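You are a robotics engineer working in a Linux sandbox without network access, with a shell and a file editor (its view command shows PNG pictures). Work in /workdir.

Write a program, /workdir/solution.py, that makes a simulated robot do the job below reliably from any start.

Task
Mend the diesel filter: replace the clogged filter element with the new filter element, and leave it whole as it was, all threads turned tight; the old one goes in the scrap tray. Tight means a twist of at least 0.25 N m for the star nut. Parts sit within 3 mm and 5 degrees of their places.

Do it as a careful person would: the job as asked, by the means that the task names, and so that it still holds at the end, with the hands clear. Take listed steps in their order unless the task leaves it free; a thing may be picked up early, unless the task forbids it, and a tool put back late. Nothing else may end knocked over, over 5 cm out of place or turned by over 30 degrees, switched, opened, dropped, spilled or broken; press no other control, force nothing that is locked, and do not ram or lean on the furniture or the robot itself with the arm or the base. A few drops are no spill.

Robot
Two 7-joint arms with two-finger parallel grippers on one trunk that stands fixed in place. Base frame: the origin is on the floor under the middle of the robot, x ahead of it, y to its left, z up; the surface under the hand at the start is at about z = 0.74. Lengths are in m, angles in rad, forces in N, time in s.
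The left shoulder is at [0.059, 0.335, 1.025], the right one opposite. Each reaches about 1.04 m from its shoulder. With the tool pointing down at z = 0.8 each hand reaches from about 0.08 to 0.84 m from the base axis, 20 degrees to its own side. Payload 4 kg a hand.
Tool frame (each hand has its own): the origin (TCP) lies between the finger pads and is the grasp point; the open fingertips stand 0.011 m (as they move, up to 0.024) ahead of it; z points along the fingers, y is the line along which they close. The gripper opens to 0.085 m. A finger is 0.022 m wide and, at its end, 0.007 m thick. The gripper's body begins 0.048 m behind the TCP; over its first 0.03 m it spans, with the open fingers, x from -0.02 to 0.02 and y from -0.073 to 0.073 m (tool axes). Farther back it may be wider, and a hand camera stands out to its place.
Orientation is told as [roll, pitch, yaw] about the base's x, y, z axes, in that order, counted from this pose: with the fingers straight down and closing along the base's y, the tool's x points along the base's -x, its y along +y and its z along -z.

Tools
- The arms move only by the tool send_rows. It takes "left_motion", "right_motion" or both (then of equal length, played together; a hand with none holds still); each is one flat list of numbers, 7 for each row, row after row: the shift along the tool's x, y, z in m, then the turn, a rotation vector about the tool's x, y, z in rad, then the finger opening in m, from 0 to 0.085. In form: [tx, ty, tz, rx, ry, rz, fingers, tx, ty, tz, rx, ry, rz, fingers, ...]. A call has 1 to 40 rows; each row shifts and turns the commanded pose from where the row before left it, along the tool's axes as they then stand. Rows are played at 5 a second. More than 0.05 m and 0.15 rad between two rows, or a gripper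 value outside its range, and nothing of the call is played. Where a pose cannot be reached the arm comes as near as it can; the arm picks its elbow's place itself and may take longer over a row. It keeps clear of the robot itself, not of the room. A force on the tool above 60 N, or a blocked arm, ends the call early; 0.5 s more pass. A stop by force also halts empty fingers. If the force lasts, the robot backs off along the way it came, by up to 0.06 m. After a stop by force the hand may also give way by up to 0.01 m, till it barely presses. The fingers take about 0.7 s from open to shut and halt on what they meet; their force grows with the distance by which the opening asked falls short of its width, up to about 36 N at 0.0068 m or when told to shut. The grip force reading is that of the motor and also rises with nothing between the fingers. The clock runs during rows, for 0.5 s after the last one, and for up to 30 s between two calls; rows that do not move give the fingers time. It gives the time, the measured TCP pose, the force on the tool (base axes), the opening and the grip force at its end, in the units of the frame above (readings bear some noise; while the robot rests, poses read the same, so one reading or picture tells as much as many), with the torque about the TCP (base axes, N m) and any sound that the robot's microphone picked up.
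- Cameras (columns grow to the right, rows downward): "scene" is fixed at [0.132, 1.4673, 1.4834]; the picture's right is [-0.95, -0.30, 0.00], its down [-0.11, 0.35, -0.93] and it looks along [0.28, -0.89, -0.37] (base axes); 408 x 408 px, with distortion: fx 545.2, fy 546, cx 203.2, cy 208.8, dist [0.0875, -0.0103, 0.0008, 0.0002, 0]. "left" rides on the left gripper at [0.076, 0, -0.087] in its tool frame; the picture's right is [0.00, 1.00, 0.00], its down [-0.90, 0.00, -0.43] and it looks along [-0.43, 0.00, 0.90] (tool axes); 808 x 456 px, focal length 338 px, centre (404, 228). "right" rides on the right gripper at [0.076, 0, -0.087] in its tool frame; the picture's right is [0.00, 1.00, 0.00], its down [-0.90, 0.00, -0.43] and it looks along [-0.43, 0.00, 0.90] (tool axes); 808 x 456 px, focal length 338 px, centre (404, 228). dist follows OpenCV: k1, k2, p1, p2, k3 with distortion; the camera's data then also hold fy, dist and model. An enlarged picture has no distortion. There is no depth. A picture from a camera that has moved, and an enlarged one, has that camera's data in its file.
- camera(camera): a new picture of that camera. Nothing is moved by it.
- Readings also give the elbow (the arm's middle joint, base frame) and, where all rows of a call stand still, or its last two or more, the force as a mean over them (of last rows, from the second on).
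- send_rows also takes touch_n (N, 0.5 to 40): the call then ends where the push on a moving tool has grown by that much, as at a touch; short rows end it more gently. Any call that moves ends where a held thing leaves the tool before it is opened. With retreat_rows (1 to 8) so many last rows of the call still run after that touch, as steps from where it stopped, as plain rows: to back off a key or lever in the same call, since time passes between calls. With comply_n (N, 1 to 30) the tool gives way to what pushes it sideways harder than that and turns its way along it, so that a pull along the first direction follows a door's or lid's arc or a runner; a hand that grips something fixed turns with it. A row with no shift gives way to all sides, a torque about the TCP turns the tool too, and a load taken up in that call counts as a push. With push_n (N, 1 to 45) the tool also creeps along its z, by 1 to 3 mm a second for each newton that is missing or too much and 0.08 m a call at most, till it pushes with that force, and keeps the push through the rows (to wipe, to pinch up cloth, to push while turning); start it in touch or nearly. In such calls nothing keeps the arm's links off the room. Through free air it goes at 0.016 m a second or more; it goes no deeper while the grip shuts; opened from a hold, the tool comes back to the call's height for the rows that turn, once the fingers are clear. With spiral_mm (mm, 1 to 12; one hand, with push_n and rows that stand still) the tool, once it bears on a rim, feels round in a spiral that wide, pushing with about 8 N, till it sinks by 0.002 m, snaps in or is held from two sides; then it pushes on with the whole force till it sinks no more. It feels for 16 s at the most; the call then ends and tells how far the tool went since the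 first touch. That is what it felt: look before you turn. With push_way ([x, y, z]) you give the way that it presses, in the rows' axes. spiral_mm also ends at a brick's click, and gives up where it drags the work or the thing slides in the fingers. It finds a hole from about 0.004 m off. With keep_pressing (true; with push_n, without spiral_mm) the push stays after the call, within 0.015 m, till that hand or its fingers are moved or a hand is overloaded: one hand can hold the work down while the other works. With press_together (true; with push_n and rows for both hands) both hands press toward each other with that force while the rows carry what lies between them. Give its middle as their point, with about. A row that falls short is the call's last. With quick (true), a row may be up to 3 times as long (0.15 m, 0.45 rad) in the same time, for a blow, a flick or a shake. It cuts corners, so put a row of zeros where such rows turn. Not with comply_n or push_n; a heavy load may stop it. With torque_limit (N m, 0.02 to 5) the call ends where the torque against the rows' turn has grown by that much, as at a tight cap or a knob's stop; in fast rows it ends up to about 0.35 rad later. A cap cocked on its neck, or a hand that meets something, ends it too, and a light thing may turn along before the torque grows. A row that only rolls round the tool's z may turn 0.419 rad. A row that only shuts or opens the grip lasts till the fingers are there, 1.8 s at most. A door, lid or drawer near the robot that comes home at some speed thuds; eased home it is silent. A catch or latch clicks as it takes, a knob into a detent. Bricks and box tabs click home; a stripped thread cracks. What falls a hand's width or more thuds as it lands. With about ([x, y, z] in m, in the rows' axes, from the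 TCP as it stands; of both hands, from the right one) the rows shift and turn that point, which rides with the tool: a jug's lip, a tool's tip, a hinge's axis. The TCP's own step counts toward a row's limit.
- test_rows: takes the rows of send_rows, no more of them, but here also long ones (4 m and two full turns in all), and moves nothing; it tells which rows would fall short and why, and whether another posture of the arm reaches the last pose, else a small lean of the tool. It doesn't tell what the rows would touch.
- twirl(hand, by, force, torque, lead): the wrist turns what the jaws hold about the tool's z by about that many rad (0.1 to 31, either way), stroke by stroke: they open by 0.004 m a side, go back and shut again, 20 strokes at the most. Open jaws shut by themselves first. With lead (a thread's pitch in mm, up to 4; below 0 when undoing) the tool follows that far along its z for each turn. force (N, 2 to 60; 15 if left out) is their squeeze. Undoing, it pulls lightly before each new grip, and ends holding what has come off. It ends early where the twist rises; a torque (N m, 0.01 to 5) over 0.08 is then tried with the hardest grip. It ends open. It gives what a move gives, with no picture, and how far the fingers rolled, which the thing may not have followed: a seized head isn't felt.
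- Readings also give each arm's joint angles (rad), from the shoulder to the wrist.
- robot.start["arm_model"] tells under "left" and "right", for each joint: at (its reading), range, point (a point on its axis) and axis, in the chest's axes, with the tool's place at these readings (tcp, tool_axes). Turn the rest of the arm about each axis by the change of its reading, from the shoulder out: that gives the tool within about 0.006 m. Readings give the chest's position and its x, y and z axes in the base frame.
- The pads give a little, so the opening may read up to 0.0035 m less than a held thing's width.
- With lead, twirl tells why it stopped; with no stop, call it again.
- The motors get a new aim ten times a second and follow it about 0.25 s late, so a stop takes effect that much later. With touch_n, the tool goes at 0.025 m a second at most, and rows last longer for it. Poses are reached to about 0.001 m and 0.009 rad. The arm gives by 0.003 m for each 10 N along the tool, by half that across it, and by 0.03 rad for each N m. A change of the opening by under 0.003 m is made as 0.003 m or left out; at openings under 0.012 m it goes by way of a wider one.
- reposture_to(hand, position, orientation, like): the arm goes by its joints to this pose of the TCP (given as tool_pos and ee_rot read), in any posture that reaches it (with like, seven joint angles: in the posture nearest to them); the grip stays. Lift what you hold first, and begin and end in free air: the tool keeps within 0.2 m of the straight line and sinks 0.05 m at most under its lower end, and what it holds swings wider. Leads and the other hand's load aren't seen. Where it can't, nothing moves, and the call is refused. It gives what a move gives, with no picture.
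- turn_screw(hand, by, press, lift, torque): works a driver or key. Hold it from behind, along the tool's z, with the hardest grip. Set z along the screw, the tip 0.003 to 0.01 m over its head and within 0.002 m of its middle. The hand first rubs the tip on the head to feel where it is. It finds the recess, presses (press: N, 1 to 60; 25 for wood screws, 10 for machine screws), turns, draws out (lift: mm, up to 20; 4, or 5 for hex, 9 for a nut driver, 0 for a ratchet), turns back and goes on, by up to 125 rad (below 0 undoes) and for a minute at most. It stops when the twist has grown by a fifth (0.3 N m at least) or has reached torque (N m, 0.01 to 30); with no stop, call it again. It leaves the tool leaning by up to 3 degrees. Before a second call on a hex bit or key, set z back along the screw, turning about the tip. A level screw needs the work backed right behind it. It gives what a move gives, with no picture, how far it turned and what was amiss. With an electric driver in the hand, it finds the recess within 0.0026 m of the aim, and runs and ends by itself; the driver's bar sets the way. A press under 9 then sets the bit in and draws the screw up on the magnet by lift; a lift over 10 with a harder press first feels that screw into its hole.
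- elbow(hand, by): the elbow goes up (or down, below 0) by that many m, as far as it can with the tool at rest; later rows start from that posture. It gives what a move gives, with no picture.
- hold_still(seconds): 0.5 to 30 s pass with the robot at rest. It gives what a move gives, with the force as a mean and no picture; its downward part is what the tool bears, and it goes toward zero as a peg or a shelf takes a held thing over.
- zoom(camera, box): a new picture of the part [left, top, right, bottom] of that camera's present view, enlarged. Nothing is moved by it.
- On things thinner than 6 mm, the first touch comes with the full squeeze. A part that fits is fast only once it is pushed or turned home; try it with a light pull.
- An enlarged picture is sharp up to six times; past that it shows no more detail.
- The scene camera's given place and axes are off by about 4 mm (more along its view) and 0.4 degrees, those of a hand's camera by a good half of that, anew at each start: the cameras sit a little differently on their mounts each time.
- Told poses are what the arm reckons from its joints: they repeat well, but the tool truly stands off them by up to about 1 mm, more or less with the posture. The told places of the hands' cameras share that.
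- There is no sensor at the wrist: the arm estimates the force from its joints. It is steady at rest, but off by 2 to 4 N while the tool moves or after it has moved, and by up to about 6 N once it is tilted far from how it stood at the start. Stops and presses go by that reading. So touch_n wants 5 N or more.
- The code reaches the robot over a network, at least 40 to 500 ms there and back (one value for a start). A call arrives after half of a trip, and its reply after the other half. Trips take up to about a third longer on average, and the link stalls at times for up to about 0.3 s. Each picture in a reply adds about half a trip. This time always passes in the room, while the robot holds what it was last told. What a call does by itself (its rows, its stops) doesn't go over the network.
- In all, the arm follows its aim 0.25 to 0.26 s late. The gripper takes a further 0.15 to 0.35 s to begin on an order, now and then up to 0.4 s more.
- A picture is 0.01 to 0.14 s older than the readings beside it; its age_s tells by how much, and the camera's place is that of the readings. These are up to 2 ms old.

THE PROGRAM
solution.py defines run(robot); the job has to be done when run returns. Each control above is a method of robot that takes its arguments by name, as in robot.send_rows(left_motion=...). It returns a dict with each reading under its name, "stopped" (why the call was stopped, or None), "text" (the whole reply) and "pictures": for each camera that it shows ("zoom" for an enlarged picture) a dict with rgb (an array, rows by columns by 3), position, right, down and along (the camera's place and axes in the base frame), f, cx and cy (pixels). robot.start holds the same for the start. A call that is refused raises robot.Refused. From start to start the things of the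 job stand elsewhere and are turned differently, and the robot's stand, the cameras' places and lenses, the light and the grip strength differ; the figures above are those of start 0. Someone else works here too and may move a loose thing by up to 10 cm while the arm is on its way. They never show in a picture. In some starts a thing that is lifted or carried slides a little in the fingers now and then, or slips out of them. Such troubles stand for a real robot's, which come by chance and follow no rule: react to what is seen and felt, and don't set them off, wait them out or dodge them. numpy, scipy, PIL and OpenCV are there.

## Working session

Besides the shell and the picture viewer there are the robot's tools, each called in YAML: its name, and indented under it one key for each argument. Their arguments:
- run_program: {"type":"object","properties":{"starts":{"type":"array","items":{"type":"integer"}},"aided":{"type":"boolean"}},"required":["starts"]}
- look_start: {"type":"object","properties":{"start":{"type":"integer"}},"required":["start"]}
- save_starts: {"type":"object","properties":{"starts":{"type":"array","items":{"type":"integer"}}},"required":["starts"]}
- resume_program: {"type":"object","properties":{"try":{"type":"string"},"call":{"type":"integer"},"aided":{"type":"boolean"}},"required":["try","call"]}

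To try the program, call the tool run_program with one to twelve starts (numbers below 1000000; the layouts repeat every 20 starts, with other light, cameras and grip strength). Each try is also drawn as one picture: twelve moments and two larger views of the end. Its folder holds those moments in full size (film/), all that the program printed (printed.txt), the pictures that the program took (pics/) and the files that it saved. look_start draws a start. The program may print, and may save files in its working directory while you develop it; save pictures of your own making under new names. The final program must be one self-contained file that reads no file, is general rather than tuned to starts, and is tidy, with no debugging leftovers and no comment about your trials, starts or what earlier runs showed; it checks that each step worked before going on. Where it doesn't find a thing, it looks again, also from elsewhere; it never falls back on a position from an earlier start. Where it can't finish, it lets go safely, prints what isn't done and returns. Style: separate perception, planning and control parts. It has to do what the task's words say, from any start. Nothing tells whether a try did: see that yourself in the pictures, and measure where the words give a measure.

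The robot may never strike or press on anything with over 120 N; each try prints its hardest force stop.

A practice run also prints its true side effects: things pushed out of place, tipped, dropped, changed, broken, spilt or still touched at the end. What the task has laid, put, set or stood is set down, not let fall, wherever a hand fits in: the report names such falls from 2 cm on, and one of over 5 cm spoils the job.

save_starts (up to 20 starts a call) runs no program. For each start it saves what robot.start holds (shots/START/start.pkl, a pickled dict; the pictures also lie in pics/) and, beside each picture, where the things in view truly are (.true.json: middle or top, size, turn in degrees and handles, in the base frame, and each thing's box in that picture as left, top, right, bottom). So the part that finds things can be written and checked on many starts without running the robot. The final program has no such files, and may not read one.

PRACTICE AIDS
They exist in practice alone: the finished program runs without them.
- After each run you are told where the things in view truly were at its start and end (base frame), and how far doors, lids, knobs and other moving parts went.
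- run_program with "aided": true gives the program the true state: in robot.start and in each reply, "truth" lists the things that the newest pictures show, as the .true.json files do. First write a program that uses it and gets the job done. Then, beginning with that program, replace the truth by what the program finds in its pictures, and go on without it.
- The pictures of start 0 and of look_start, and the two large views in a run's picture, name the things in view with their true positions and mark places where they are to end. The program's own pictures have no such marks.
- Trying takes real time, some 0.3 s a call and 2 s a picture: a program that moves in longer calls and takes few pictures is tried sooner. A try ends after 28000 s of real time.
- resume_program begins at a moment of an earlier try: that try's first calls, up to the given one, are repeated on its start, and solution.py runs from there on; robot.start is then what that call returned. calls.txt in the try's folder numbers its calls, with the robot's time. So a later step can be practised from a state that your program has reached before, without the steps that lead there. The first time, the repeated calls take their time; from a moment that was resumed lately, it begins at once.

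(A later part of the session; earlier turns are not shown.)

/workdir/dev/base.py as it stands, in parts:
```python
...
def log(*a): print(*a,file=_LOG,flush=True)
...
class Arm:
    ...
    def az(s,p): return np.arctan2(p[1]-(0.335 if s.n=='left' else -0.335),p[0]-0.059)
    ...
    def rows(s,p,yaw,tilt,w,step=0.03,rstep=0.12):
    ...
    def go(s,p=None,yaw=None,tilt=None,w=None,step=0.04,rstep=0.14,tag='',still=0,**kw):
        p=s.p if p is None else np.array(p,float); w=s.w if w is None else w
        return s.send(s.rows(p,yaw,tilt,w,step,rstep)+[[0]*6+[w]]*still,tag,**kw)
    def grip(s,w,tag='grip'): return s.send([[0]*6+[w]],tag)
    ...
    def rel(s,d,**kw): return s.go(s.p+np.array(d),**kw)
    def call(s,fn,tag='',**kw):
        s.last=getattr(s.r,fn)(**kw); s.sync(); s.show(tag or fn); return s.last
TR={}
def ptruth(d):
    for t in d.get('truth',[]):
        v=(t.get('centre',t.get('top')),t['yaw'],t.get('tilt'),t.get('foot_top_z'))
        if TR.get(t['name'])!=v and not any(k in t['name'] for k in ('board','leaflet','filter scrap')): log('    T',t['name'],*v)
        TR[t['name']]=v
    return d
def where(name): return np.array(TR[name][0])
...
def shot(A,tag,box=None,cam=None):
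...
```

```bash
cd /workdir
sed -n '/T pressure plate/,$p' runs/010_start0/log.txt | grep -v '^\[back\|^\[up\|^\[carry\|^\[over\|^\[above\|^(' | sed "s/\['stopped in row \([0-9]*\) (left hand): the force on the tool changed by as much as was asked'\]/TOUCH \1/; s/ j7.*//; s/ e [-0-9. ]* r / r /" | cut -c1-200 | sed -n '8,175p'
```

```text
[down] 168.8/659 p 0.3863 0.0508 0.7773 r -0.005 -0.003 0.735 F 0.1 0.8 -0.5 Mz 0.19 w 0.0477
    T pressure plate [0.386, 0.05, 0.76] -73.0 0 [0.753, 0.766]
    T filter spring [0.385, 0.05, 0.77] -73.0 0 [0.757, 0.783]
[touch] 171.3/671 p 0.3864 0.0504 0.7633 r -0.003 -0.003 0.735 F 0.1 -0.7 -1.5 Mz 0.22 w 0.0477
      TOUCH 8
[grip] 172.8/677 p 0.3864 0.0504 0.7633 r -0.003 -0.003 0.735 F -0.1 -0.7 -1.7 Mz 0.2 w 0.0707
    T pressure plate [0.393, 0.042, 0.746] -73.0 0 [0.74, 0.753]
    T filter spring [0.393, 0.041, 0.757] -75.0 0 [0.744, 0.77]
[at] 180.0/690 p 0.5845 0.07 0.8849 r -0.002 0.0 0.431 F -0.5 -0.3 1.2 Mz 0.05 w 0.0807
[palm] 182.5/695 p 0.5847 0.0694 0.8688 r -0.005 -0.003 0.429 F -1.3 0.1 0.2 Mz 0.21 w 0.0807
      TOUCH 9
[tilt] 186.0/701 p 0.5849 0.0713 0.9297 r -0.002 -0.546 0.035 F 0.1 -1.0 -1.7 Mz 0.2 w 0.0807
[at] 187.3/703 p 0.5849 0.0707 0.8799 r 0.0 -0.546 0.037 F -0.4 0.0 -1.5 Mz 0.22 w 0.0807
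[at] 189.2/706 p 0.5845 0.0702 0.8528 r 0.0 -0.544 0.035 F 0.2 -1.1 -1.5 Mz 0.17 w 0.0807
[grip] 191.1/711 p 0.5843 0.0704 0.8533 r 0.0 -0.544 0.035 F -0.2 -0.2 -0.2 Mz 0.15 w 0.0559
[lift] 193.4/718 p 0.5853 0.0715 1.0035 r 0.0 -0.545 0.036 F 0.0 -2.0 -0.7 Mz 0.1 w 0.0559
    T clogged filter element [0.586, 0.071, 0.968] -90.0 0 [0.928, 1.008]
    T clogged filter element [0.565, -0.03, 0.968] -96.0 0 [0.928, 1.008]
    T clogged filter element [0.566, -0.174, 0.844] -108.0 0 [0.804, 0.884]
[down] 199.2/733 p 0.5656 -0.1741 0.8454 r 0.0 -0.545 -0.286 F 0.5 -1.1 -2.6 Mz 0.11 w 0.0559
[touch] 201.5/742 p 0.5661 -0.1747 0.8313 r 0.0 -0.546 -0.287 F -1.5 -1.7 0.1 Mz 0.29 w 0.0559
      TOUCH 8
[grip] 203.4/749 p 0.5651 -0.1736 0.8293 r 0.002 -0.546 -0.287 F -2.0 -1.3 0.1 Mz 0.21 w 0.0799
    T clogged filter element [0.566, -0.175, 0.796] -108.0 0 [0.756, 0.836]
[at] 214.0/775 p 0.5107 0.2115 0.8364 r 0.002 -0.002 1.0 F -0.6 -0.5 0.2 Mz 0.1 w 0.0799
[grip] 216.0/783 p 0.5107 0.2115 0.8364 r 0.0 -0.002 1.0 F 0.3 -1.2 0.1 Mz 0.13 w 0.0548
[lift] 218.5/793 p 0.5099 0.2118 1.015 r 0.002 -0.002 1.0 F -1.0 -0.8 -0.9 Mz -0.03 w 0.0548
    T new filter element [0.51, 0.212, 0.97] 1.0 0 [0.93, 1.01]
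    T new filter element [0.584, 0.07, 0.973] -31.0 0 [0.933, 1.013]
offset [ 0.0004 -0.0006 -0.    ]
[fine0] 222.0/806 p 0.5838 0.0702 1.0077 r -0.001 0.0 0.434 F -2.3 -0.5 -1.5 Mz 0.07 w 0.0548
[fine] 222.8/808 p 0.5844 0.0709 1.0075 r -0.001 0.0 0.434 F -0.9 -0.2 -0.8 Mz 0.08 w 0.0548
[enter] 224.9/813 p 0.5841 0.0703 0.9889 r -0.001 0.0 0.434 F -0.2 -1.6 -0.8 Mz 0.18 w 0.0548
    T new filter element [0.584, 0.07, 0.945] -31.0 0 [0.904, 0.985]
[seat] 231.2/832 p 0.5848 0.0704 0.8688 r -0.003 -0.002 0.434 F 0.2 0.1 -0.7 Mz 0.19 w 0.0548
      TOUCH 27
    T new filter element [0.585, 0.07, 0.824] -31.0 0 [0.784, 0.865]
[grip] 232.9/838 p 0.5848 0.0703 0.8688 r -0.003 -0.002 0.434 F 1.1 -0.3 -0.4 Mz 0.14 w 0.0803
    T new filter element [0.585, 0.07, 0.818] -31.0 0 [0.778, 0.858]
[at] 240.1/850 p 0.392 0.0433 0.7614 r 0.009 -0.002 0.731 F -0.3 -1.4 0.6 Mz 0.15 w 0.0703
[grip] 242.0/856 p 0.3921 0.0428 0.7619 r 0.009 -0.002 0.731 F -0.5 -0.9 0.4 Mz 0.09 w 0.0477
[lift] 244.7/866 p 0.3932 0.0417 0.9616 r 0.009 -0.002 0.731 F -1.9 -0.7 -1.0 Mz 0.0 w 0.0477
    T pressure plate [0.393, 0.042, 0.946] -73.0 0 [0.939, 0.952]
    T filter spring [0.393, 0.041, 0.956] -74.0 0 [0.943, 0.969]
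    T pressure plate [0.585, 0.07, 0.939] -90.0 0 [0.933, 0.946]
    T filter spring [0.585, 0.069, 0.95] -91.0 0 [0.937, 0.962]
    T filter spring [0.585, 0.069, 0.95] -91.0 0 [0.937, 0.963]
offset [-0.0006  0.0004 -0.    ]
[fine0] 247.9/881 p 0.5848 0.0697 0.9454 r 0.005 0.0 0.436 F 0.0 0.6 -0.2 Mz 0.07 w 0.0477
[enter] 249.8/888 p 0.5852 0.0695 0.9283 r 0.005 0.0 0.435 F 0.4 -0.9 -1.3 Mz 0.17 w 0.0477
    T pressure plate [0.585, 0.07, 0.913] -90.0 0 [0.906, 0.919]
    T filter spring [0.585, 0.069, 0.923] -91.0 0 [0.91, 0.936]
[seat] 253.2/909 p 0.585 0.0703 0.8799 r 0.005 0.0 0.437 F -0.9 -1.5 1.6 Mz 0.16 w 0.0477
      TOUCH 11
    T pressure plate [0.585, 0.07, 0.865] -90.0 0 [0.858, 0.871]
    T filter spring [0.585, 0.07, 0.875] -91.0 0 [0.862, 0.888]
[grip] 254.7/917 p 0.585 0.0703 0.8799 r 0.005 0.0 0.437 F -0.6 -1.6 1.2 Mz 0.15 w 0.0707
    T pressure plate [0.585, 0.07, 0.864] -90.0 0 [0.858, 0.871]
    T clogged filter element [0.557, -0.173, 0.796] -103.0 0 [0.756, 0.836]
    T scrap tray [0.59, -0.195, 0.767] -91.0 0 [0.752, 0.782]
[at] 262.0/929 p 0.3854 0.3318 0.8365 r 0.001 0.001 0.735 F -1.2 0.5 1.3 Mz 0.17 w 0.0548
[grip] 264.0/932 p 0.3855 0.3316 0.8369 r 0.001 0.001 0.735 F -0.6 0.4 1.1 Mz 0.13 w 0.0318
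[lift] 266.9/941 p 0.3854 0.3319 1.0256 r 0.0 0.001 0.735 F 0.6 -1.6 -2.6 Mz -0.08 w 0.0318
    T filter dome [0.385, 0.331, 0.971] -73.0 0 [0.928, 1.014]
    T filter dome [0.584, 0.069, 0.976] -90.0 0 [0.933, 1.019]
    T filter dome [0.584, 0.07, 0.976] -90.0 0 [0.933, 1.018]
offset [-0.0012  0.0004 -0.    ]
[fine0] 271.0/951 p 0.5851 0.0703 1.0209 r 0.002 0.004 0.427 F -0.6 -2.0 -2.7 Mz 0.22 w 0.0318
[enter] 276.8/963 p 0.5856 0.0705 0.9445 r 0.002 0.005 0.427 F -0.5 -2.2 -1.5 Mz 0.25 w 0.0318
    T filter dome [0.584, 0.07, 0.89] -90.0 0 [0.847, 0.933]
[seat] 279.3/974 p 0.5855 0.0704 0.9177 r 0.002 0.004 0.427 F -2.8 -0.2 1.0 Mz 0.27 w 0.0314
      TOUCH 7
    T filter dome [0.585, 0.07, 0.863] -90.0 0 [0.821, 0.906]
[grip] 281.1/982 p 0.5855 0.0704 0.9177 r 0.002 0.004 0.427 F -2.1 -0.4 0.5 Mz 0.28 w 0.0551
[at] 290.9/1001 p 0.6548 0.22 0.7815 r 0.004 0.002 -3.14 F -0.4 -0.5 -1.2 Mz 0.21 w 0.0603
[grip] 292.6/1011 p 0.6545 0.2197 0.7814 r 0.004 0.002 -3.14 F -0.2 -0.6 -1.3 Mz 0.19 w 0.0396
[lift] 295.1/1020 p 0.6544 0.2199 0.9598 r 0.004 0.002 -3.14 F 0.7 0.5 -0.8 Mz -0.01 w 0.0396
    T star nut [0.656, 0.219, 0.943] -54.0 0 [0.93, 0.956]
    T star nut [0.584, 0.071, 0.944] 70.0 0 [0.932, 0.957]
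    T star nut [0.584, 0.072, 0.944] 70.0 0 [0.932, 0.957]
offset [ 0.0003  0.0023 -0.    ]
[fine0] 300.6/1036 p 0.5838 0.0684 0.9512 r 0.0 -0.002 -0.981 F -1.4 -1.3 0.7 Mz 0.26 w 0.0396
[fine] 301.5/1038 p 0.5842 0.0673 0.9524 r 0.0 -0.002 -0.981 F -0.7 0.1 0.5 Mz 0.19 w 0.0396
[enter] 303.4/1048 p 0.5848 0.0686 0.9426 r 0.0 -0.002 -0.981 F -1.4 0.2 -0.5 Mz 0.19 w 0.0396
      TOUCH 5
    T filter dome [0.584, 0.07, 0.863] -90.0 0 [0.821, 0.906]
    T star nut [0.585, 0.071, 0.926] 70.0 0 [0.913, 0.938]
[do] 311.7/1116 p 0.5862 0.0696 0.9417 r -0.002 -0.005 0.283 F -4.0 3.7 5.5 Mz 0.19 w 0.0396
    T filter spring [0.585, 0.069, 0.875] -91.0 0 [0.862, 0.888]
    T filter dome [0.585, 0.07, 0.863] -90.0 0 [0.821, 0.906]
    T star nut [0.584, 0.07, 0.925] 142.0 0 [0.912, 0.937]
[do] 328.0/1210 p 0.5867 0.0694 0.9371 r 0.002 -0.005 0.283 F -0.3 4.1 5.0 Mz 0.25 w 0.0396
    T new filter element [0.585, 0.069, 0.818] -31.0 0 [0.778, 0.858]
    T filter dome [0.585, 0.069, 0.863] -90.0 0 [0.821, 0.906]
    T star nut [0.584, 0.069, 0.924] -146.0 0 [0.911, 0.936]
[do] 341.8/1281 p 0.5865 0.0694 0.9328 r 0.004 -0.003 0.276 F -3.3 2.8 1.2 Mz 0.08 w 0.0396
    T star nut [0.585, 0.069, 0.923] -74.0 0 [0.91, 0.935]
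[do] 354.4/1351 p 0.5864 0.0692 0.9312 r 0.002 -0.002 0.274 F -4.0 1.6 -1.0 Mz 0.1 w 0.0396
    T new filter element [0.585, 0.069, 0.818] -32.0 0 [0.778, 0.858]
    T star nut [0.586, 0.07, 0.922] -3.0 0 [0.909, 0.934]
[do] 371.1/1475 p 0.5864 0.0691 0.9309 r 0.002 -0.002 0.274 F -2.6 3.2 0.3 Mz 0.04 w 0.0396
    T star nut [0.585, 0.07, 0.921] 69.0 0 [0.908, 0.933]
[do] 385.2/1571 p 0.5865 0.069 0.9294 r 0.003 -0.002 0.276 F -1.1 2.7 -1.0 Mz 0.09 w 0.0396
    T star nut [0.585, 0.07, 0.92] 141.0 0 [0.907, 0.932]
    T diesel filter bowl [0.585, 0.069, 0.834] -90.0 0 [0.752, 0.917]
[slow] 403.9/1702 p 0.586 0.0691 0.9288 r 0.004 0.0 0.281 F -1.7 2.3 1.0 Mz 0.12 w 0.0396
    T pressure plate [0.586, 0.07, 0.864] -90.0 0 [0.858, 0.871]
    T filter spring [0.586, 0.069, 0.875] -91.0 0 [0.862, 0.888]
    T star nut [0.585, 0.069, 0.919] -147.0 0 [0.906, 0.931]
[slow] 419.4/1814 p 0.585 0.0703 0.9289 r 0.0 -0.002 2.714 F -1.0 -0.1 -1.0 Mz -0.06 w 0.0396
      ['stopped in row 22 (left hand): the torque grew by the amount asked']
    T star nut [0.585, 0.07, 0.918] 65.0 0 [0.906, 0.931]
[step] 420.9/1829 p 0.5851 0.0703 0.9289 r 0.0 -0.002 2.684 F 0.3 -0.6 -1.5 Mz 0.31 w 0.0396
    T star nut [0.585, 0.07, 0.918] 63.0 0 [0.906, 0.931]
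[step] 422.4/1845 p 0.5851 0.0703 0.9289 r 0.0 -0.003 2.649 F 0.0 -1.7 -0.4 Mz 0.51 w 0.0396
    T star nut [0.586, 0.07, 0.918] 61.0 0 [0.906, 0.931]
[step] 423.9/1860 p 0.5852 0.0703 0.9289 r 0.0 -0.005 2.606 F 1.5 -0.6 -1.1 Mz 0.39 w 0.0396
    T star nut [0.586, 0.07, 0.918] 59.0 0 [0.906, 0.931]
[step] 425.4/1874 p 0.5852 0.0702 0.9289 r -0.002 -0.003 2.567 F 0.7 -0.8 -1.8 Mz 0.59 w 0.0396
    T star nut [0.586, 0.07, 0.918] 57.0 0 [0.906, 0.931]
[step] 427.0/1889 p 0.5853 0.0702 0.9289 r 0.0 -0.005 2.529 F -1.6 -1.9 -1.2 Mz 0.48 w 0.0396
    T star nut [0.586, 0.07, 0.918] 55.0 0 [0.906, 0.931]
[step] 428.5/1903 p 0.5853 0.0702 0.9289 r 0.0 -0.002 2.492 F -1.6 -0.8 -0.3 Mz 0.66 w 0.0396
    T star nut [0.586, 0.07, 0.918] 54.0 0 [0.906, 0.931]
[step] 430.0/1918 p 0.5853 0.0701 0.9289 r 0.002 -0.002 2.456 F -1.0 -1.0 -1.1 Mz 0.73 w 0.0396
    T pressure plate [0.585, 0.069, 0.864] -90.0 0 [0.858, 0.871]
    T filter spring [0.585, 0.069, 0.875] -92.0 0 [0.862, 0.888]
    T filter dome [0.585, 0.069, 0.863] -91.0 0 [0.821, 0.906]
    T star nut [0.585, 0.07, 0.918] 52.0 0 [0.906, 0.931]
[step] 431.6/1935 p 0.5852 0.0701 0.9289 r 0.002 -0.003 2.412 F -3.4 -1.6 -0.3 Mz 0.66 w 0.0396
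    T star nut [0.585, 0.07, 0.918] 50.0 0 [0.906, 0.931]
    T diesel filter bowl [0.585, 0.069, 0.834] -91.0 0 [0.752, 0.917]
[grip] 433.1/1947 p 0.5852 0.0701 0.929 r 0.001 -0.002 2.402 F -2.2 -0.9 0.5 Mz 0.18 w 0.0599
[] 434.6/1950 p 0.5854 0.07 0.9893 r 0.001 -0.002 2.402 F -2.3 0.1 0.5 Mz 0.11 w 0.0599
```

```bash
cd /workdir; tail -24 runs/010_start3/log.txt | head -16 | cut -c1-130;  sed -n '/\[do\]/,$p' runs/010_start12/log.txt | grep -v '^(' | cut -c1-230 | head -24
```

```text
    T filter spring [0.535, 0.02, 0.875] -90.0 0 [0.862, 0.888]
[above] 156.2/594 p 0.5348 0.0198 0.9395 e -0.2 -0.2 -0.5 r 0.002 0.004 0.318 F -0.2 -0.7 0.4 Mz -0.02 w 0.0703 j7 2.34
[at] 158.2/598 p 0.5342 0.0197 0.8792 e -0.8 -0.3 -0.8 r 0.002 0.005 0.318 F -0.5 0.2 0.4 Mz -0.01 w 0.0703 j7 2.356
[grip] 160.1/609 p 0.5346 0.0194 0.8798 e -0.4 -0.6 -0.2 r 0.002 0.004 0.318 F -0.3 -0.1 0.4 Mz 0.0 w 0.0464 j7 2.356
[lift] 161.9/619 p 0.5349 0.0196 0.9496 e 0.0 0.0 0.0 r 0.002 0.004 0.318 F 0.1 0.3 -1.0 Mz -0.1 w 0.035 j7 2.335
      ['stopped in row 4 (left hand): the held thing left the tool']
    T filter spring [0.535, 0.021, 0.875] -93.0 0 [0.862, 0.888]
    T clogged filter element [0.534, 0.02, 0.818] -90.0 0 [0.778, 0.858]
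[hold_still] 164.6/624 p 0.5348 0.0196 0.9495 e 0.0 0.0 0.0 r 0.002 0.004 0.318 F 0.1 0.3 -0.8 Mz -0.1 w 0.0 j7 2.335
[] 166.2/627 p 0.5345 0.0202 1.0005 e -0.3 0.6 0.5 r -0.002 0.001 0.317 F -1.6 -0.2 1.0 Mz -0.05 w 0.0851 j7 2.32
Traceback (most recent call last):
  File "solution.py", line 93, in run
    try: job(robot)
         ~~~^^^^^^^
  File "solution.py", line 159, in job
    pick('pressure plate',0.880,0.07,Y,0.95); put(sp,sp[2]+0.022,0.07,Y+0.3)
[do] 321.3/1133 p 0.6373 0.0197 0.9427 e 0.0 0.0 0.0 r 0.0 -0.004 0.274 F -2.3 3.8 5.6 Mz -0.1 w 0.0397 j7 2.335
    T filter spring [0.635, 0.02, 0.875] -89.0 0 [0.862, 0.888]
    T filter dome [0.636, 0.021, 0.863] -90.0 0 [0.821, 0.906]
    T star nut [0.635, 0.021, 0.925] 142.0 0 [0.912, 0.937]
[back] 329.7/1159 p 0.6357 0.0181 0.9388 e -0.2 -2.1 -3.9 r 0.004 0.0 -0.984 F 0.7 0.1 2.4 Mz -0.17 w 0.0397 j7 -2.382
[do] 340.3/1238 p 0.6386 0.0184 0.9384 e 0.0 0.0 0.0 r 0.002 -0.006 0.274 F 4.8 1.2 6.3 Mz -0.01 w 0.0397 j7 2.334
    T new filter element [0.637, 0.019, 0.818] 147.0 0 [0.778, 0.858]
    T pressure plate [0.636, 0.019, 0.864] -90.0 0 [0.858, 0.871]
    T filter spring [0.636, 0.019, 0.875] -90.0 0 [0.862, 0.888]
    T filter dome [0.636, 0.019, 0.863] -91.0 0 [0.821, 0.906]
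    T star nut [0.636, 0.018, 0.924] -146.0 0 [0.911, 0.936]
    T clogged filter element [0.615, -0.223, 0.796] -106.0 0 [0.756, 0.836]
    T diesel filter bowl [0.636, 0.019, 0.834] -90.0 0 [0.752, 0.917]
[back] 348.2/1259 p 0.6359 0.018 0.9336 e -1.3 -0.9 -4.8 r 0.004 -0.002 -0.983 F 1.3 0.9 0.8 Mz -0.18 w 0.0397 j7 -2.374
[do] 356.8/1325 p 0.637 0.0179 0.9331 e -1.6 -0.5 -4.3 r 0.0 -0.003 0.276 F 1.1 -0.1 0.7 Mz -0.05 w 0.0393 j7 2.129
    T star nut [0.636, 0.018, 0.923] -74.0 0 [0.91, 0.935]
[back] 364.6/1348 p 0.636 0.0179 0.9335 e -1.2 -1.0 -3.9 r 0.005 0.0 -0.985 F 0.1 2.0 3.0 Mz -0.19 w 0.0397 j7 -2.374
[do] 371.0/1403 p 0.6377 0.0189 0.9331 e 0.0 0.0 0.0 r 0.002 0.002 1.622 F 0.2 0.1 2.3 Mz -0.14 w 0.0397 j7 0.901
      ['stopped in row 10 (left hand): the torque grew by the amount asked']
    T star nut [0.636, 0.019, 0.922] 75.0 0 [0.91, 0.935]
[step] 372.4/1417 p 0.6377 0.0189 0.9331 e -0.0 0.1 -0.0 r 0.002 0.002 1.583 F 0.7 1.2 1.0 Mz 0.06 w 0.0397 j7 0.935
    T star nut [0.636, 0.019, 0.922] 73.0 0 [0.91, 0.935]
[step] 373.9/1431 p 0.6377 0.0188 0.9331 e -0.0 0.0 -0.0 r 0.002 0.002 1.546 F 1.2 1.3 0.6 Mz 0.08 w 0.0397 j7 0.97
    T star nut [0.636, 0.019, 0.922] 71.0 0 [0.91, 0.935]
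```

```bash
cd /workdir
cat > dev/sh.py <<'E'
import pickle,glob,sys,cv2,numpy as np
def load(f):
    p=pickle.load(open(f,'rb')); p['rgb']=cv2.imdecode(np.frombuffer(p['png'],np.uint8),1); p['file']=f; return p
def tile(ims,out,cols=3,w=606):
    ims=[cv2.resize(i,(w,int(w*456/808)),interpolation=cv2.INTER_AREA) for i in ims]
    while len(ims)%cols: ims.append(ims[0]*0)
    cv2.imwrite(out,np.vstack([np.hstack(ims[i:i+cols]) for i in range(0,len(ims),cols)])[:,:,::-1],[cv2.IMWRITE_JPEG_QUALITY,90])
def label(im,t): im=im.copy(); cv2.putText(im,t,(4,20),0,0.7,(255,255,0),2); return im
if __name__=='__main__':
    run=sys.argv[1]; fs=[glob.glob(f'runs/{run}/shot{int(n):03d}*')[0] for n in sys.argv[4:]]
    tile([label(load(f)['rgb'],f.split('shot')[1][:-4]) for f in fs],'pics/m.jpg',int(sys.argv[2]),int(sys.argv[3]))
E
ls runs/010_start0 | grep shot | sed 's/shot//; s/.pkl//' | tr '\n' ' '; grep -A4 '^\[touch' runs/010_start1[24]/log.txt | grep 'T press' ; python3 dev/sh.py 010_start0 4 470 1 2 5 7 9 10 12 15 17 20 21 22 24 25 27 28 29 31 33 34
```

```text
001_rest 002_calib 003_calib 004_calib 005_held 006_held 007_placed 008_over 009_above 010_held 011_held 012_placed 013_over 014_above 015_held 016_held 017_placed 018_over 019_above 020_palm 021_tilted 022_held 023_tray 024_tray 025_scrapped 026_bowl 027_over 028_above 029_held 030_align 031_alignfull 032_enter 033_seat 034_done 035_over 036_above 037_held 038_align 039_alignfull 040_enter 041_seat 042_done 043_over 044_above 045_held 046_align 047_alignfull 048_enter 049_seat 050_done 051_over 052_above 053_held 054_align 055_alignfull 056_enter 057_screw 058_screw 059_screw 060_screw 061_screw 062_screw 063_screw 064_screw 065_end 066_end runs/010_start12/log.txt-    T pressure plate [0.434, 0.0, 0.746] -72.0 0 [0.74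, 0.753]
runs/010_start14/log.txt-    T pressure plate [0.385, -0.049, 0.746] -72.0 0 [0.74, 0.753]
```

View /workdir/pics/m.jpg

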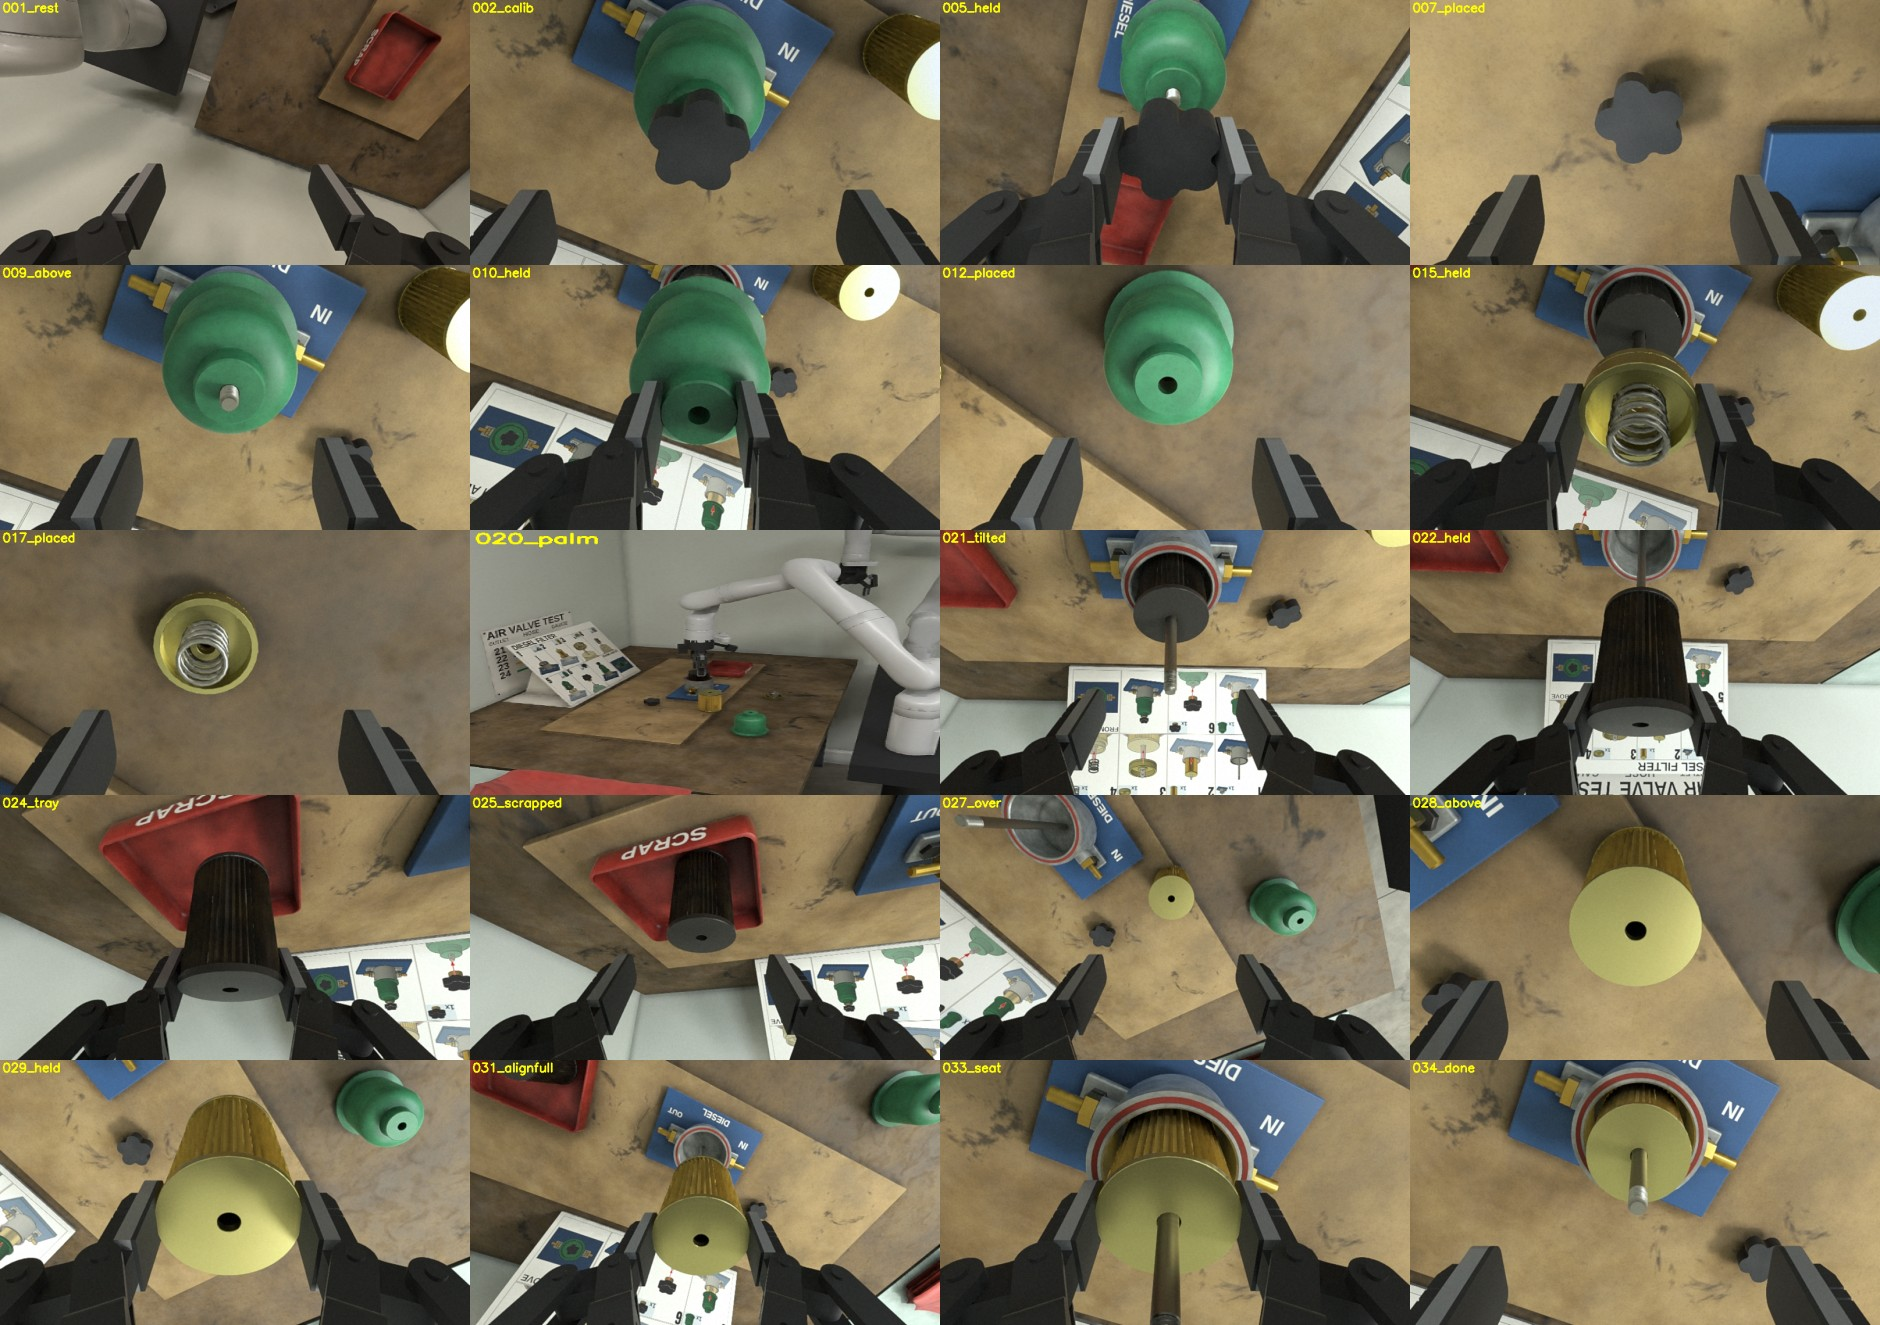

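```bash
cd /workdir
cat > dev/e6.py <<'E'
Z2=[202,114,606,342]; Z15=[135,125,673,428]
def job(robot):
    L=Arm(robot,'left'); Rr=Arm(robot,'right'); ptruth(robot.start)
    c=where('filter dome')*[1,1,0]
    q=np.array([0.28,c[1]-0.42,1.15])
    Rr.go(q,Rr.yaw+Rr.az(q)-Rr.az(Rr.p)-np.sign(Rr.j7)*0.5,0,tag='away')
    for y in ([4.5,2.5,0.5] if L.yaw>3 else [0.5,2.5,4.5]):
        L.go(c+[0,0,0.985],y,0,tag='view',still=1); shot(L,'calib',[135,30,673,333])
    N='new filter element'
    for rep in range(4):
        tilt=0.5*(rep%2)
        e=where(N); Y=L.az(e)+0.8
        L.go([e[0],e[1],0.985],Y,0,tag='over',w=0.085); shot(L,'over')
        for i in range(3):
            e=where(N)
            L.go([e[0],e[1],e[2]+0.1],None,tilt,tag='above'); shot(L,'above',Z15)
            if np.linalg.norm(where(N)-e)<0.003: break
            log('MOVED'); shot(L,'moved')
        if TR[N][2]>10: log('TIPPED'); return
        L.go([e[0],e[1],e[2]+0.04],step=0.02,tag='at',touch_n=8)
        L.grip(0)
        q=c+([-0.2,0.2,0] if rep%2==0 else [0.05,0.25,0]); z=0.82 if rep%2==0 else 0.832
        for p,y,tag in ((e*[1,1,0]+[0,0,0.86],None,'lift1'),(e*[1,1,0]+[0,0,0.92],None,'lift2'),(e*[1,1,0]+[0,0,1.03],None,'lift3'),(c+[0,0,1.03],L.az(c)+0.8,'carry'),(q+[0,0,1.03],L.az(q)+0.8,'carry'),(q+[0,0,z+0.02],None,'down')):
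            d=L.go(p,y,step=0.02,tag=tag)
            if d['stopped']: break
            if tag in('carry','down'): shot(L,'held',Z15 if not tilt else None)
        if d['stopped']:
            log('LOST'); shot(L,'lost'); L.call('hold_still',seconds=1.5); L.grip(0.085); L.go(L.p*[1,1,0]+[0,0,1.03]); shot(L,'lost'); shot(L,'lost',cam='scene'); continue
        L.go(q+[0,0,z-0.015],step=0.004,touch_n=6,tag='touch')
        L.grip(0.085); L.rel([0,0,0.07],tag='up'); shot(L,'placed')
E
cat dev/base.py dev/e6.py > solution.py; python3 dev/mock0.py 0 9 13 4 2>&1 | grep -v '^\[' | head
```

```text
0
9
13
4
```

run_program:
  starts: [3,4,1,2,6,8,10,11,15,16,17,18]
  aided: true

```text
start 3: the program ran to its end; ended at 57 s after 31 calls; force stops 0; side effects: none; picture: runs/011_start3/film.png
truly, at the start (base frame, m): new filter element middle [0.45, 0.252, 0.792], turned -79.0 degrees; filter dome middle [0.535, 0.02, 0.863], turned -90.0 degrees; star nut middle [0.535, 0.019, 0.918], turned -90.0 degrees; filter scrap top [0.535, -0.245, 0.756], turned -90.0 degrees; scrap tray middle [0.535, -0.245, 0.767], turned -90.0 degrees; diesel filter bowl middle [0.535, 0.02, 0.834], turned -90.0 degrees; filter job board middle [0.605, 0.02, 0.746], turned -90.0 degrees
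truly, at the end (base frame, m): new filter element middle [0.335, 0.22, 0.78], turned -90.0 degrees; filter dome middle [0.535, 0.02, 0.863], turned -90.0 degrees; star nut middle [0.535, 0.019, 0.918], turned -90.0 degrees; filter scrap top [0.535, -0.245, 0.756], turned -90.0 degrees; diesel filter bowl middle [0.535, 0.02, 0.834], turned -90.0 degrees; filter job board middle [0.605, 0.02, 0.746], turned -90.0 degrees

start 4: the program ran to its end; ended at 111 s after 77 calls; force stops 0; side effects: none; picture: runs/011_start4/film.png
truly, at the start (base frame, m): new filter element middle [0.58, 0.223, 0.792], turned 7.0 degrees; filter dome middle [0.635, 0.02, 0.863], turned -90.0 degrees; star nut middle [0.635, 0.02, 0.918], turned -90.0 degrees; filter scrap top [0.635, -0.245, 0.756], turned -90.0 degrees
truly, at the end (base frame, m): new filter element middle [0.685, 0.269, 0.792], turned 12.0 degrees; filter dome middle [0.635, 0.02, 0.863], turned -90.0 degrees; star nut middle [0.635, 0.02, 0.918], turned -90.0 degrees; filter scrap top [0.635, -0.245, 0.756], turned -90.0 degrees; diesel filter bowl middle [0.635, 0.02, 0.834], turned -90.0 degrees; filter job board middle [0.705, 0.02, 0.746], turned -90.0 degrees; diesel filter leaflet middle [0.985, 0.02, 0.873], turned -90.0 degrees

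start 1: the program ran to its end; ended at 53 s after 31 calls; force stops 0; side effects: none; picture: runs/011_start1/film.png
truly, at the start (base frame, m): new filter element middle [0.476, 0.278, 0.792], turned -151.0 degrees; filter dome middle [0.535, 0.02, 0.863], turned -90.0 degrees; star nut middle [0.535, 0.02, 0.918], turned -90.0 degrees; filter scrap top [0.535, -0.245, 0.756], turned -90.0 degrees
truly, at the end (base frame, m): new filter element middle [0.336, 0.22, 0.78], turned -166.0 degrees; filter dome middle [0.535, 0.02, 0.863], turned -90.0 degrees; star nut middle [0.535, 0.02, 0.918], turned -90.0 degrees; filter scrap top [0.535, -0.245, 0.756], turned -90.0 degrees; diesel filter bowl middle [0.535, 0.02, 0.834], turned -90.0 degrees; filter job board middle [0.605, 0.02, 0.746], turned -90.0 degrees

start 2: the program ran to its end; ended at 51 s after 31 calls; force stops 0; side effects: none; picture: runs/011_start2/film.png
truly, at the start (base frame, m): new filter element middle [0.466, 0.283, 0.792], turned -145.0 degrees; filter dome middle [0.535, 0.02, 0.863], turned -90.0 degrees; star nut middle [0.535, 0.019, 0.918], turned -90.0 degrees; filter scrap top [0.535, -0.245, 0.756], turned -90.0 degrees; scrap tray middle [0.535, -0.245, 0.767], turned -90.0 degrees; diesel filter bowl middle [0.535, 0.02, 0.834], turned -90.0 degrees; filter job board middle [0.605, 0.02, 0.746], turned -90.0 degrees
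truly, at the end (base frame, m): new filter element middle [0.335, 0.22, 0.78], turned -160.0 degrees; filter dome middle [0.535, 0.02, 0.863], turned -90.0 degrees; star nut middle [0.535, 0.019, 0.918], turned -90.0 degrees; filter scrap top [0.535, -0.245, 0.756], turned -90.0 degrees; diesel filter bowl middle [0.535, 0.02, 0.834], turned -90.0 degrees; filter job board middle [0.605, 0.02, 0.746], turned -90.0 degrees

start 6: the program ran to its end; ended at 60 s after 31 calls; force stops 0; side effects: none; picture: runs/011_start6/film.png
truly, at the start (base frame, m): new filter element middle [0.494, 0.304, 0.792], turned -121.0 degrees; filter dome middle [0.535, 0.02, 0.863], turned -90.0 degrees; star nut middle [0.535, 0.019, 0.918], turned -90.0 degrees; filter scrap top [0.535, -0.245, 0.756], turned -90.0 degrees; diesel filter bowl middle [0.535, 0.02, 0.834], turned -90.0 degrees; filter job board middle [0.605, 0.02, 0.746], turned -90.0 degrees
truly, at the end (base frame, m): new filter element middle [0.335, 0.22, 0.78], turned -140.0 degrees; filter dome middle [0.535, 0.02, 0.863], turned -90.0 degrees; star nut middle [0.535, 0.019, 0.918], turned -90.0 degrees; filter scrap top [0.535, -0.245, 0.756], turned -90.0 degrees; diesel filter bowl middle [0.535, 0.02, 0.834], turned -90.0 degrees; filter job board middle [0.605, 0.02, 0.746], turned -90.0 degrees

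start 8: the program ran to its end; ended at 50 s after 31 calls; force stops 0; side effects: none; picture: runs/011_start8/film.png
truly, at the start (base frame, m): new filter element middle [0.515, 0.293, 0.792], turned -23.0 degrees; filter dome middle [0.535, 0.07, 0.863], turned -90.0 degrees; star nut middle [0.535, 0.069, 0.918], turned -90.0 degrees; filter scrap top [0.535, -0.195, 0.756], turned -90.0 degrees; diesel filter bowl middle [0.535, 0.07, 0.834], turned -90.0 degrees; scrap tray middle [0.535, -0.195, 0.767], turned -90.0 degrees
truly, at the end (base frame, m): new filter element middle [0.335, 0.271, 0.78], turned -31.0 degrees; filter dome middle [0.535, 0.07, 0.863], turned -90.0 degrees; star nut middle [0.535, 0.069, 0.918], turned -90.0 degrees; filter scrap top [0.535, -0.195, 0.756], turned -90.0 degrees; diesel filter bowl middle [0.535, 0.07, 0.834], turned -90.0 degrees; filter job board middle [0.605, 0.07, 0.746], turned -90.0 degrees

start 10: the program ran to its end; ended at 132 s after 83 calls; force stops 0; side effects: none; picture: runs/011_start10/film.png
truly, at the start (base frame, m): new filter element middle [0.497, 0.217, 0.792], turned -88.0 degrees; filter dome middle [0.585, 0.07, 0.863], turned -90.0 degrees; star nut middle [0.585, 0.069, 0.918], turned -90.0 degrees; filter scrap top [0.585, -0.195, 0.756], turned -90.0 degrees; scrap tray middle [0.585, -0.195, 0.767], turned -90.0 degrees; diesel filter bowl middle [0.585, 0.07, 0.834], turned -90.0 degrees; filter job board middle [0.655, 0.07, 0.746], turned -90.0 degrees
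truly, at the end (base frame, m): new filter element middle [0.635, 0.321, 0.792], turned -74.0 degrees; filter dome middle [0.585, 0.07, 0.863], turned -90.0 degrees; star nut middle [0.585, 0.069, 0.918], turned -90.0 degrees; filter scrap top [0.585, -0.195, 0.756], turned -90.0 degrees; diesel filter bowl middle [0.585, 0.07, 0.834], turned -90.0 degrees; filter job board middle [0.655, 0.07, 0.746], turned -90.0 degrees; diesel filter leaflet middle [0.929, 0.084, 0.873], turned -90.0 degrees

start 11: the program ran to its end; ended at 136 s after 83 calls; force stops 0; side effects: none; picture: runs/011_start11/film.png
truly, at the start (base frame, m): new filter element middle [0.569, 0.234, 0.792], turned 86.0 degrees; filter dome middle [0.635, 0.07, 0.863], turned -90.0 degrees; star nut middle [0.635, 0.069, 0.918], turned -90.0 degrees; filter scrap top [0.635, -0.195, 0.756], turned -90.0 degrees; diesel filter bowl middle [0.635, 0.07, 0.834], turned -90.0 degrees
truly, at the end (base frame, m): new filter element middle [0.685, 0.32, 0.792], turned 98.0 degrees; filter dome middle [0.635, 0.07, 0.863], turned -90.0 degrees; star nut middle [0.635, 0.069, 0.918], turned -90.0 degrees; filter scrap top [0.635, -0.195, 0.756], turned -90.0 degrees; diesel filter bowl middle [0.635, 0.07, 0.834], turned -90.0 degrees; filter job board middle [0.705, 0.07, 0.746], turned -90.0 degrees; diesel filter leaflet middle [0.985, 0.07, 0.873], turned -90.0 degrees

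start 15: the program ran to its end; ended at 65 s after 31 calls; force stops 0; side effects: none; picture: runs/011_start15/film.png
truly, at the start (base frame, m): new filter element middle [0.45, 0.202, 0.792], turned -20.0 degrees; filter dome middle [0.535, 0.02, 0.863], turned -90.0 degrees; star nut middle [0.535, 0.02, 0.918], turned -90.0 degrees; filter scrap top [0.535, -0.245, 0.756], turned -90.0 degrees; scrap tray middle [0.535, -0.245, 0.767], turned -90.0 degrees; diesel filter bowl middle [0.535, 0.02, 0.834], turned -90.0 degrees; filter job board middle [0.605, 0.02, 0.746], turned -90.0 degrees
truly, at the end (base frame, m): new filter element middle [0.335, 0.22, 0.78], turned -24.0 degrees; filter dome middle [0.535, 0.02, 0.863], turned -90.0 degrees; star nut middle [0.535, 0.02, 0.918], turned -90.0 degrees; filter scrap top [0.535, -0.245, 0.756], turned -90.0 degrees; diesel filter bowl middle [0.535, 0.02, 0.834], turned -90.0 degrees; filter job board middle [0.605, 0.02, 0.746], turned -90.0 degrees

start 16: the program ran to its end; ended at 125 s after 83 calls; force stops 0; side effects: none; picture: runs/011_start16/film.png
truly, at the start (base frame, m): new filter element middle [0.543, 0.237, 0.792], turned 156.0 degrees; filter dome middle [0.585, 0.02, 0.863], turned -90.0 degrees; star nut middle [0.585, 0.019, 0.918], turned -90.0 degrees; filter scrap top [0.585, -0.245, 0.756], turned -90.0 degrees; diesel filter bowl middle [0.585, 0.02, 0.834], turned -90.0 degrees
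truly, at the end (base frame, m): new filter element middle [0.636, 0.271, 0.792], turned 162.0 degrees; filter dome middle [0.585, 0.02, 0.863], turned -90.0 degrees; star nut middle [0.585, 0.019, 0.918], turned -90.0 degrees; filter scrap top [0.585, -0.245, 0.756], turned -90.0 degrees; diesel filter bowl middle [0.585, 0.02, 0.834], turned -90.0 degrees; filter job board middle [0.655, 0.02, 0.746], turned -90.0 degrees; diesel filter leaflet middle [0.935, 0.02, 0.873], turned -90.0 degrees

start 17: the program ran to its end; ended at 52 s after 31 calls; force stops 0; side effects: none; picture: runs/011_start17/film.png
truly, at the start (base frame, m): new filter element middle [0.473, 0.338, 0.792], turned -75.0 degrees; filter dome middle [0.535, 0.07, 0.863], turned -90.0 degrees; star nut middle [0.535, 0.069, 0.918], turned -90.0 degrees; filter scrap top [0.535, -0.195, 0.756], turned -90.0 degrees; scrap tray middle [0.535, -0.195, 0.767], turned -90.0 degrees; diesel filter bowl middle [0.535, 0.07, 0.834], turned -90.0 degrees
truly, at the end (base frame, m): new filter element middle [0.335, 0.271, 0.78], turned -89.0 degrees; filter dome middle [0.535, 0.07, 0.863], turned -90.0 degrees; star nut middle [0.535, 0.069, 0.918], turned -90.0 degrees; filter scrap top [0.535, -0.195, 0.756], turned -90.0 degrees; diesel filter bowl middle [0.535, 0.07, 0.834], turned -90.0 degrees; filter job board middle [0.605, 0.07, 0.746], turned -90.0 degrees

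start 18: the program ran to its end; ended at 64 s after 34 calls; force stops 0; side effects: none; picture: runs/011_start18/film.png
truly, at the start (base frame, m): new filter element middle [0.589, 0.23, 0.792], turned 152.0 degrees; filter dome middle [0.585, 0.07, 0.863], turned -90.0 degrees; star nut middle [0.585, 0.069, 0.918], turned -90.0 degrees; filter scrap top [0.585, -0.195, 0.756], turned -90.0 degrees; diesel filter bowl middle [0.585, 0.07, 0.834], turned -90.0 degrees; filter job board middle [0.655, 0.07, 0.746], turned -90.0 degrees
truly, at the end (base frame, m): new filter element middle [0.317, 0.251, 0.78], turned 152.0 degrees; filter dome middle [0.585, 0.07, 0.863], turned -90.0 degrees; star nut middle [0.585, 0.069, 0.918], turned -90.0 degrees; filter scrap top [0.585, -0.195, 0.756], turned -90.0 degrees; diesel filter bowl middle [0.585, 0.07, 0.834], turned -90.0 degrees; filter job board middle [0.655, 0.07, 0.746], turned -90.0 degrees
```

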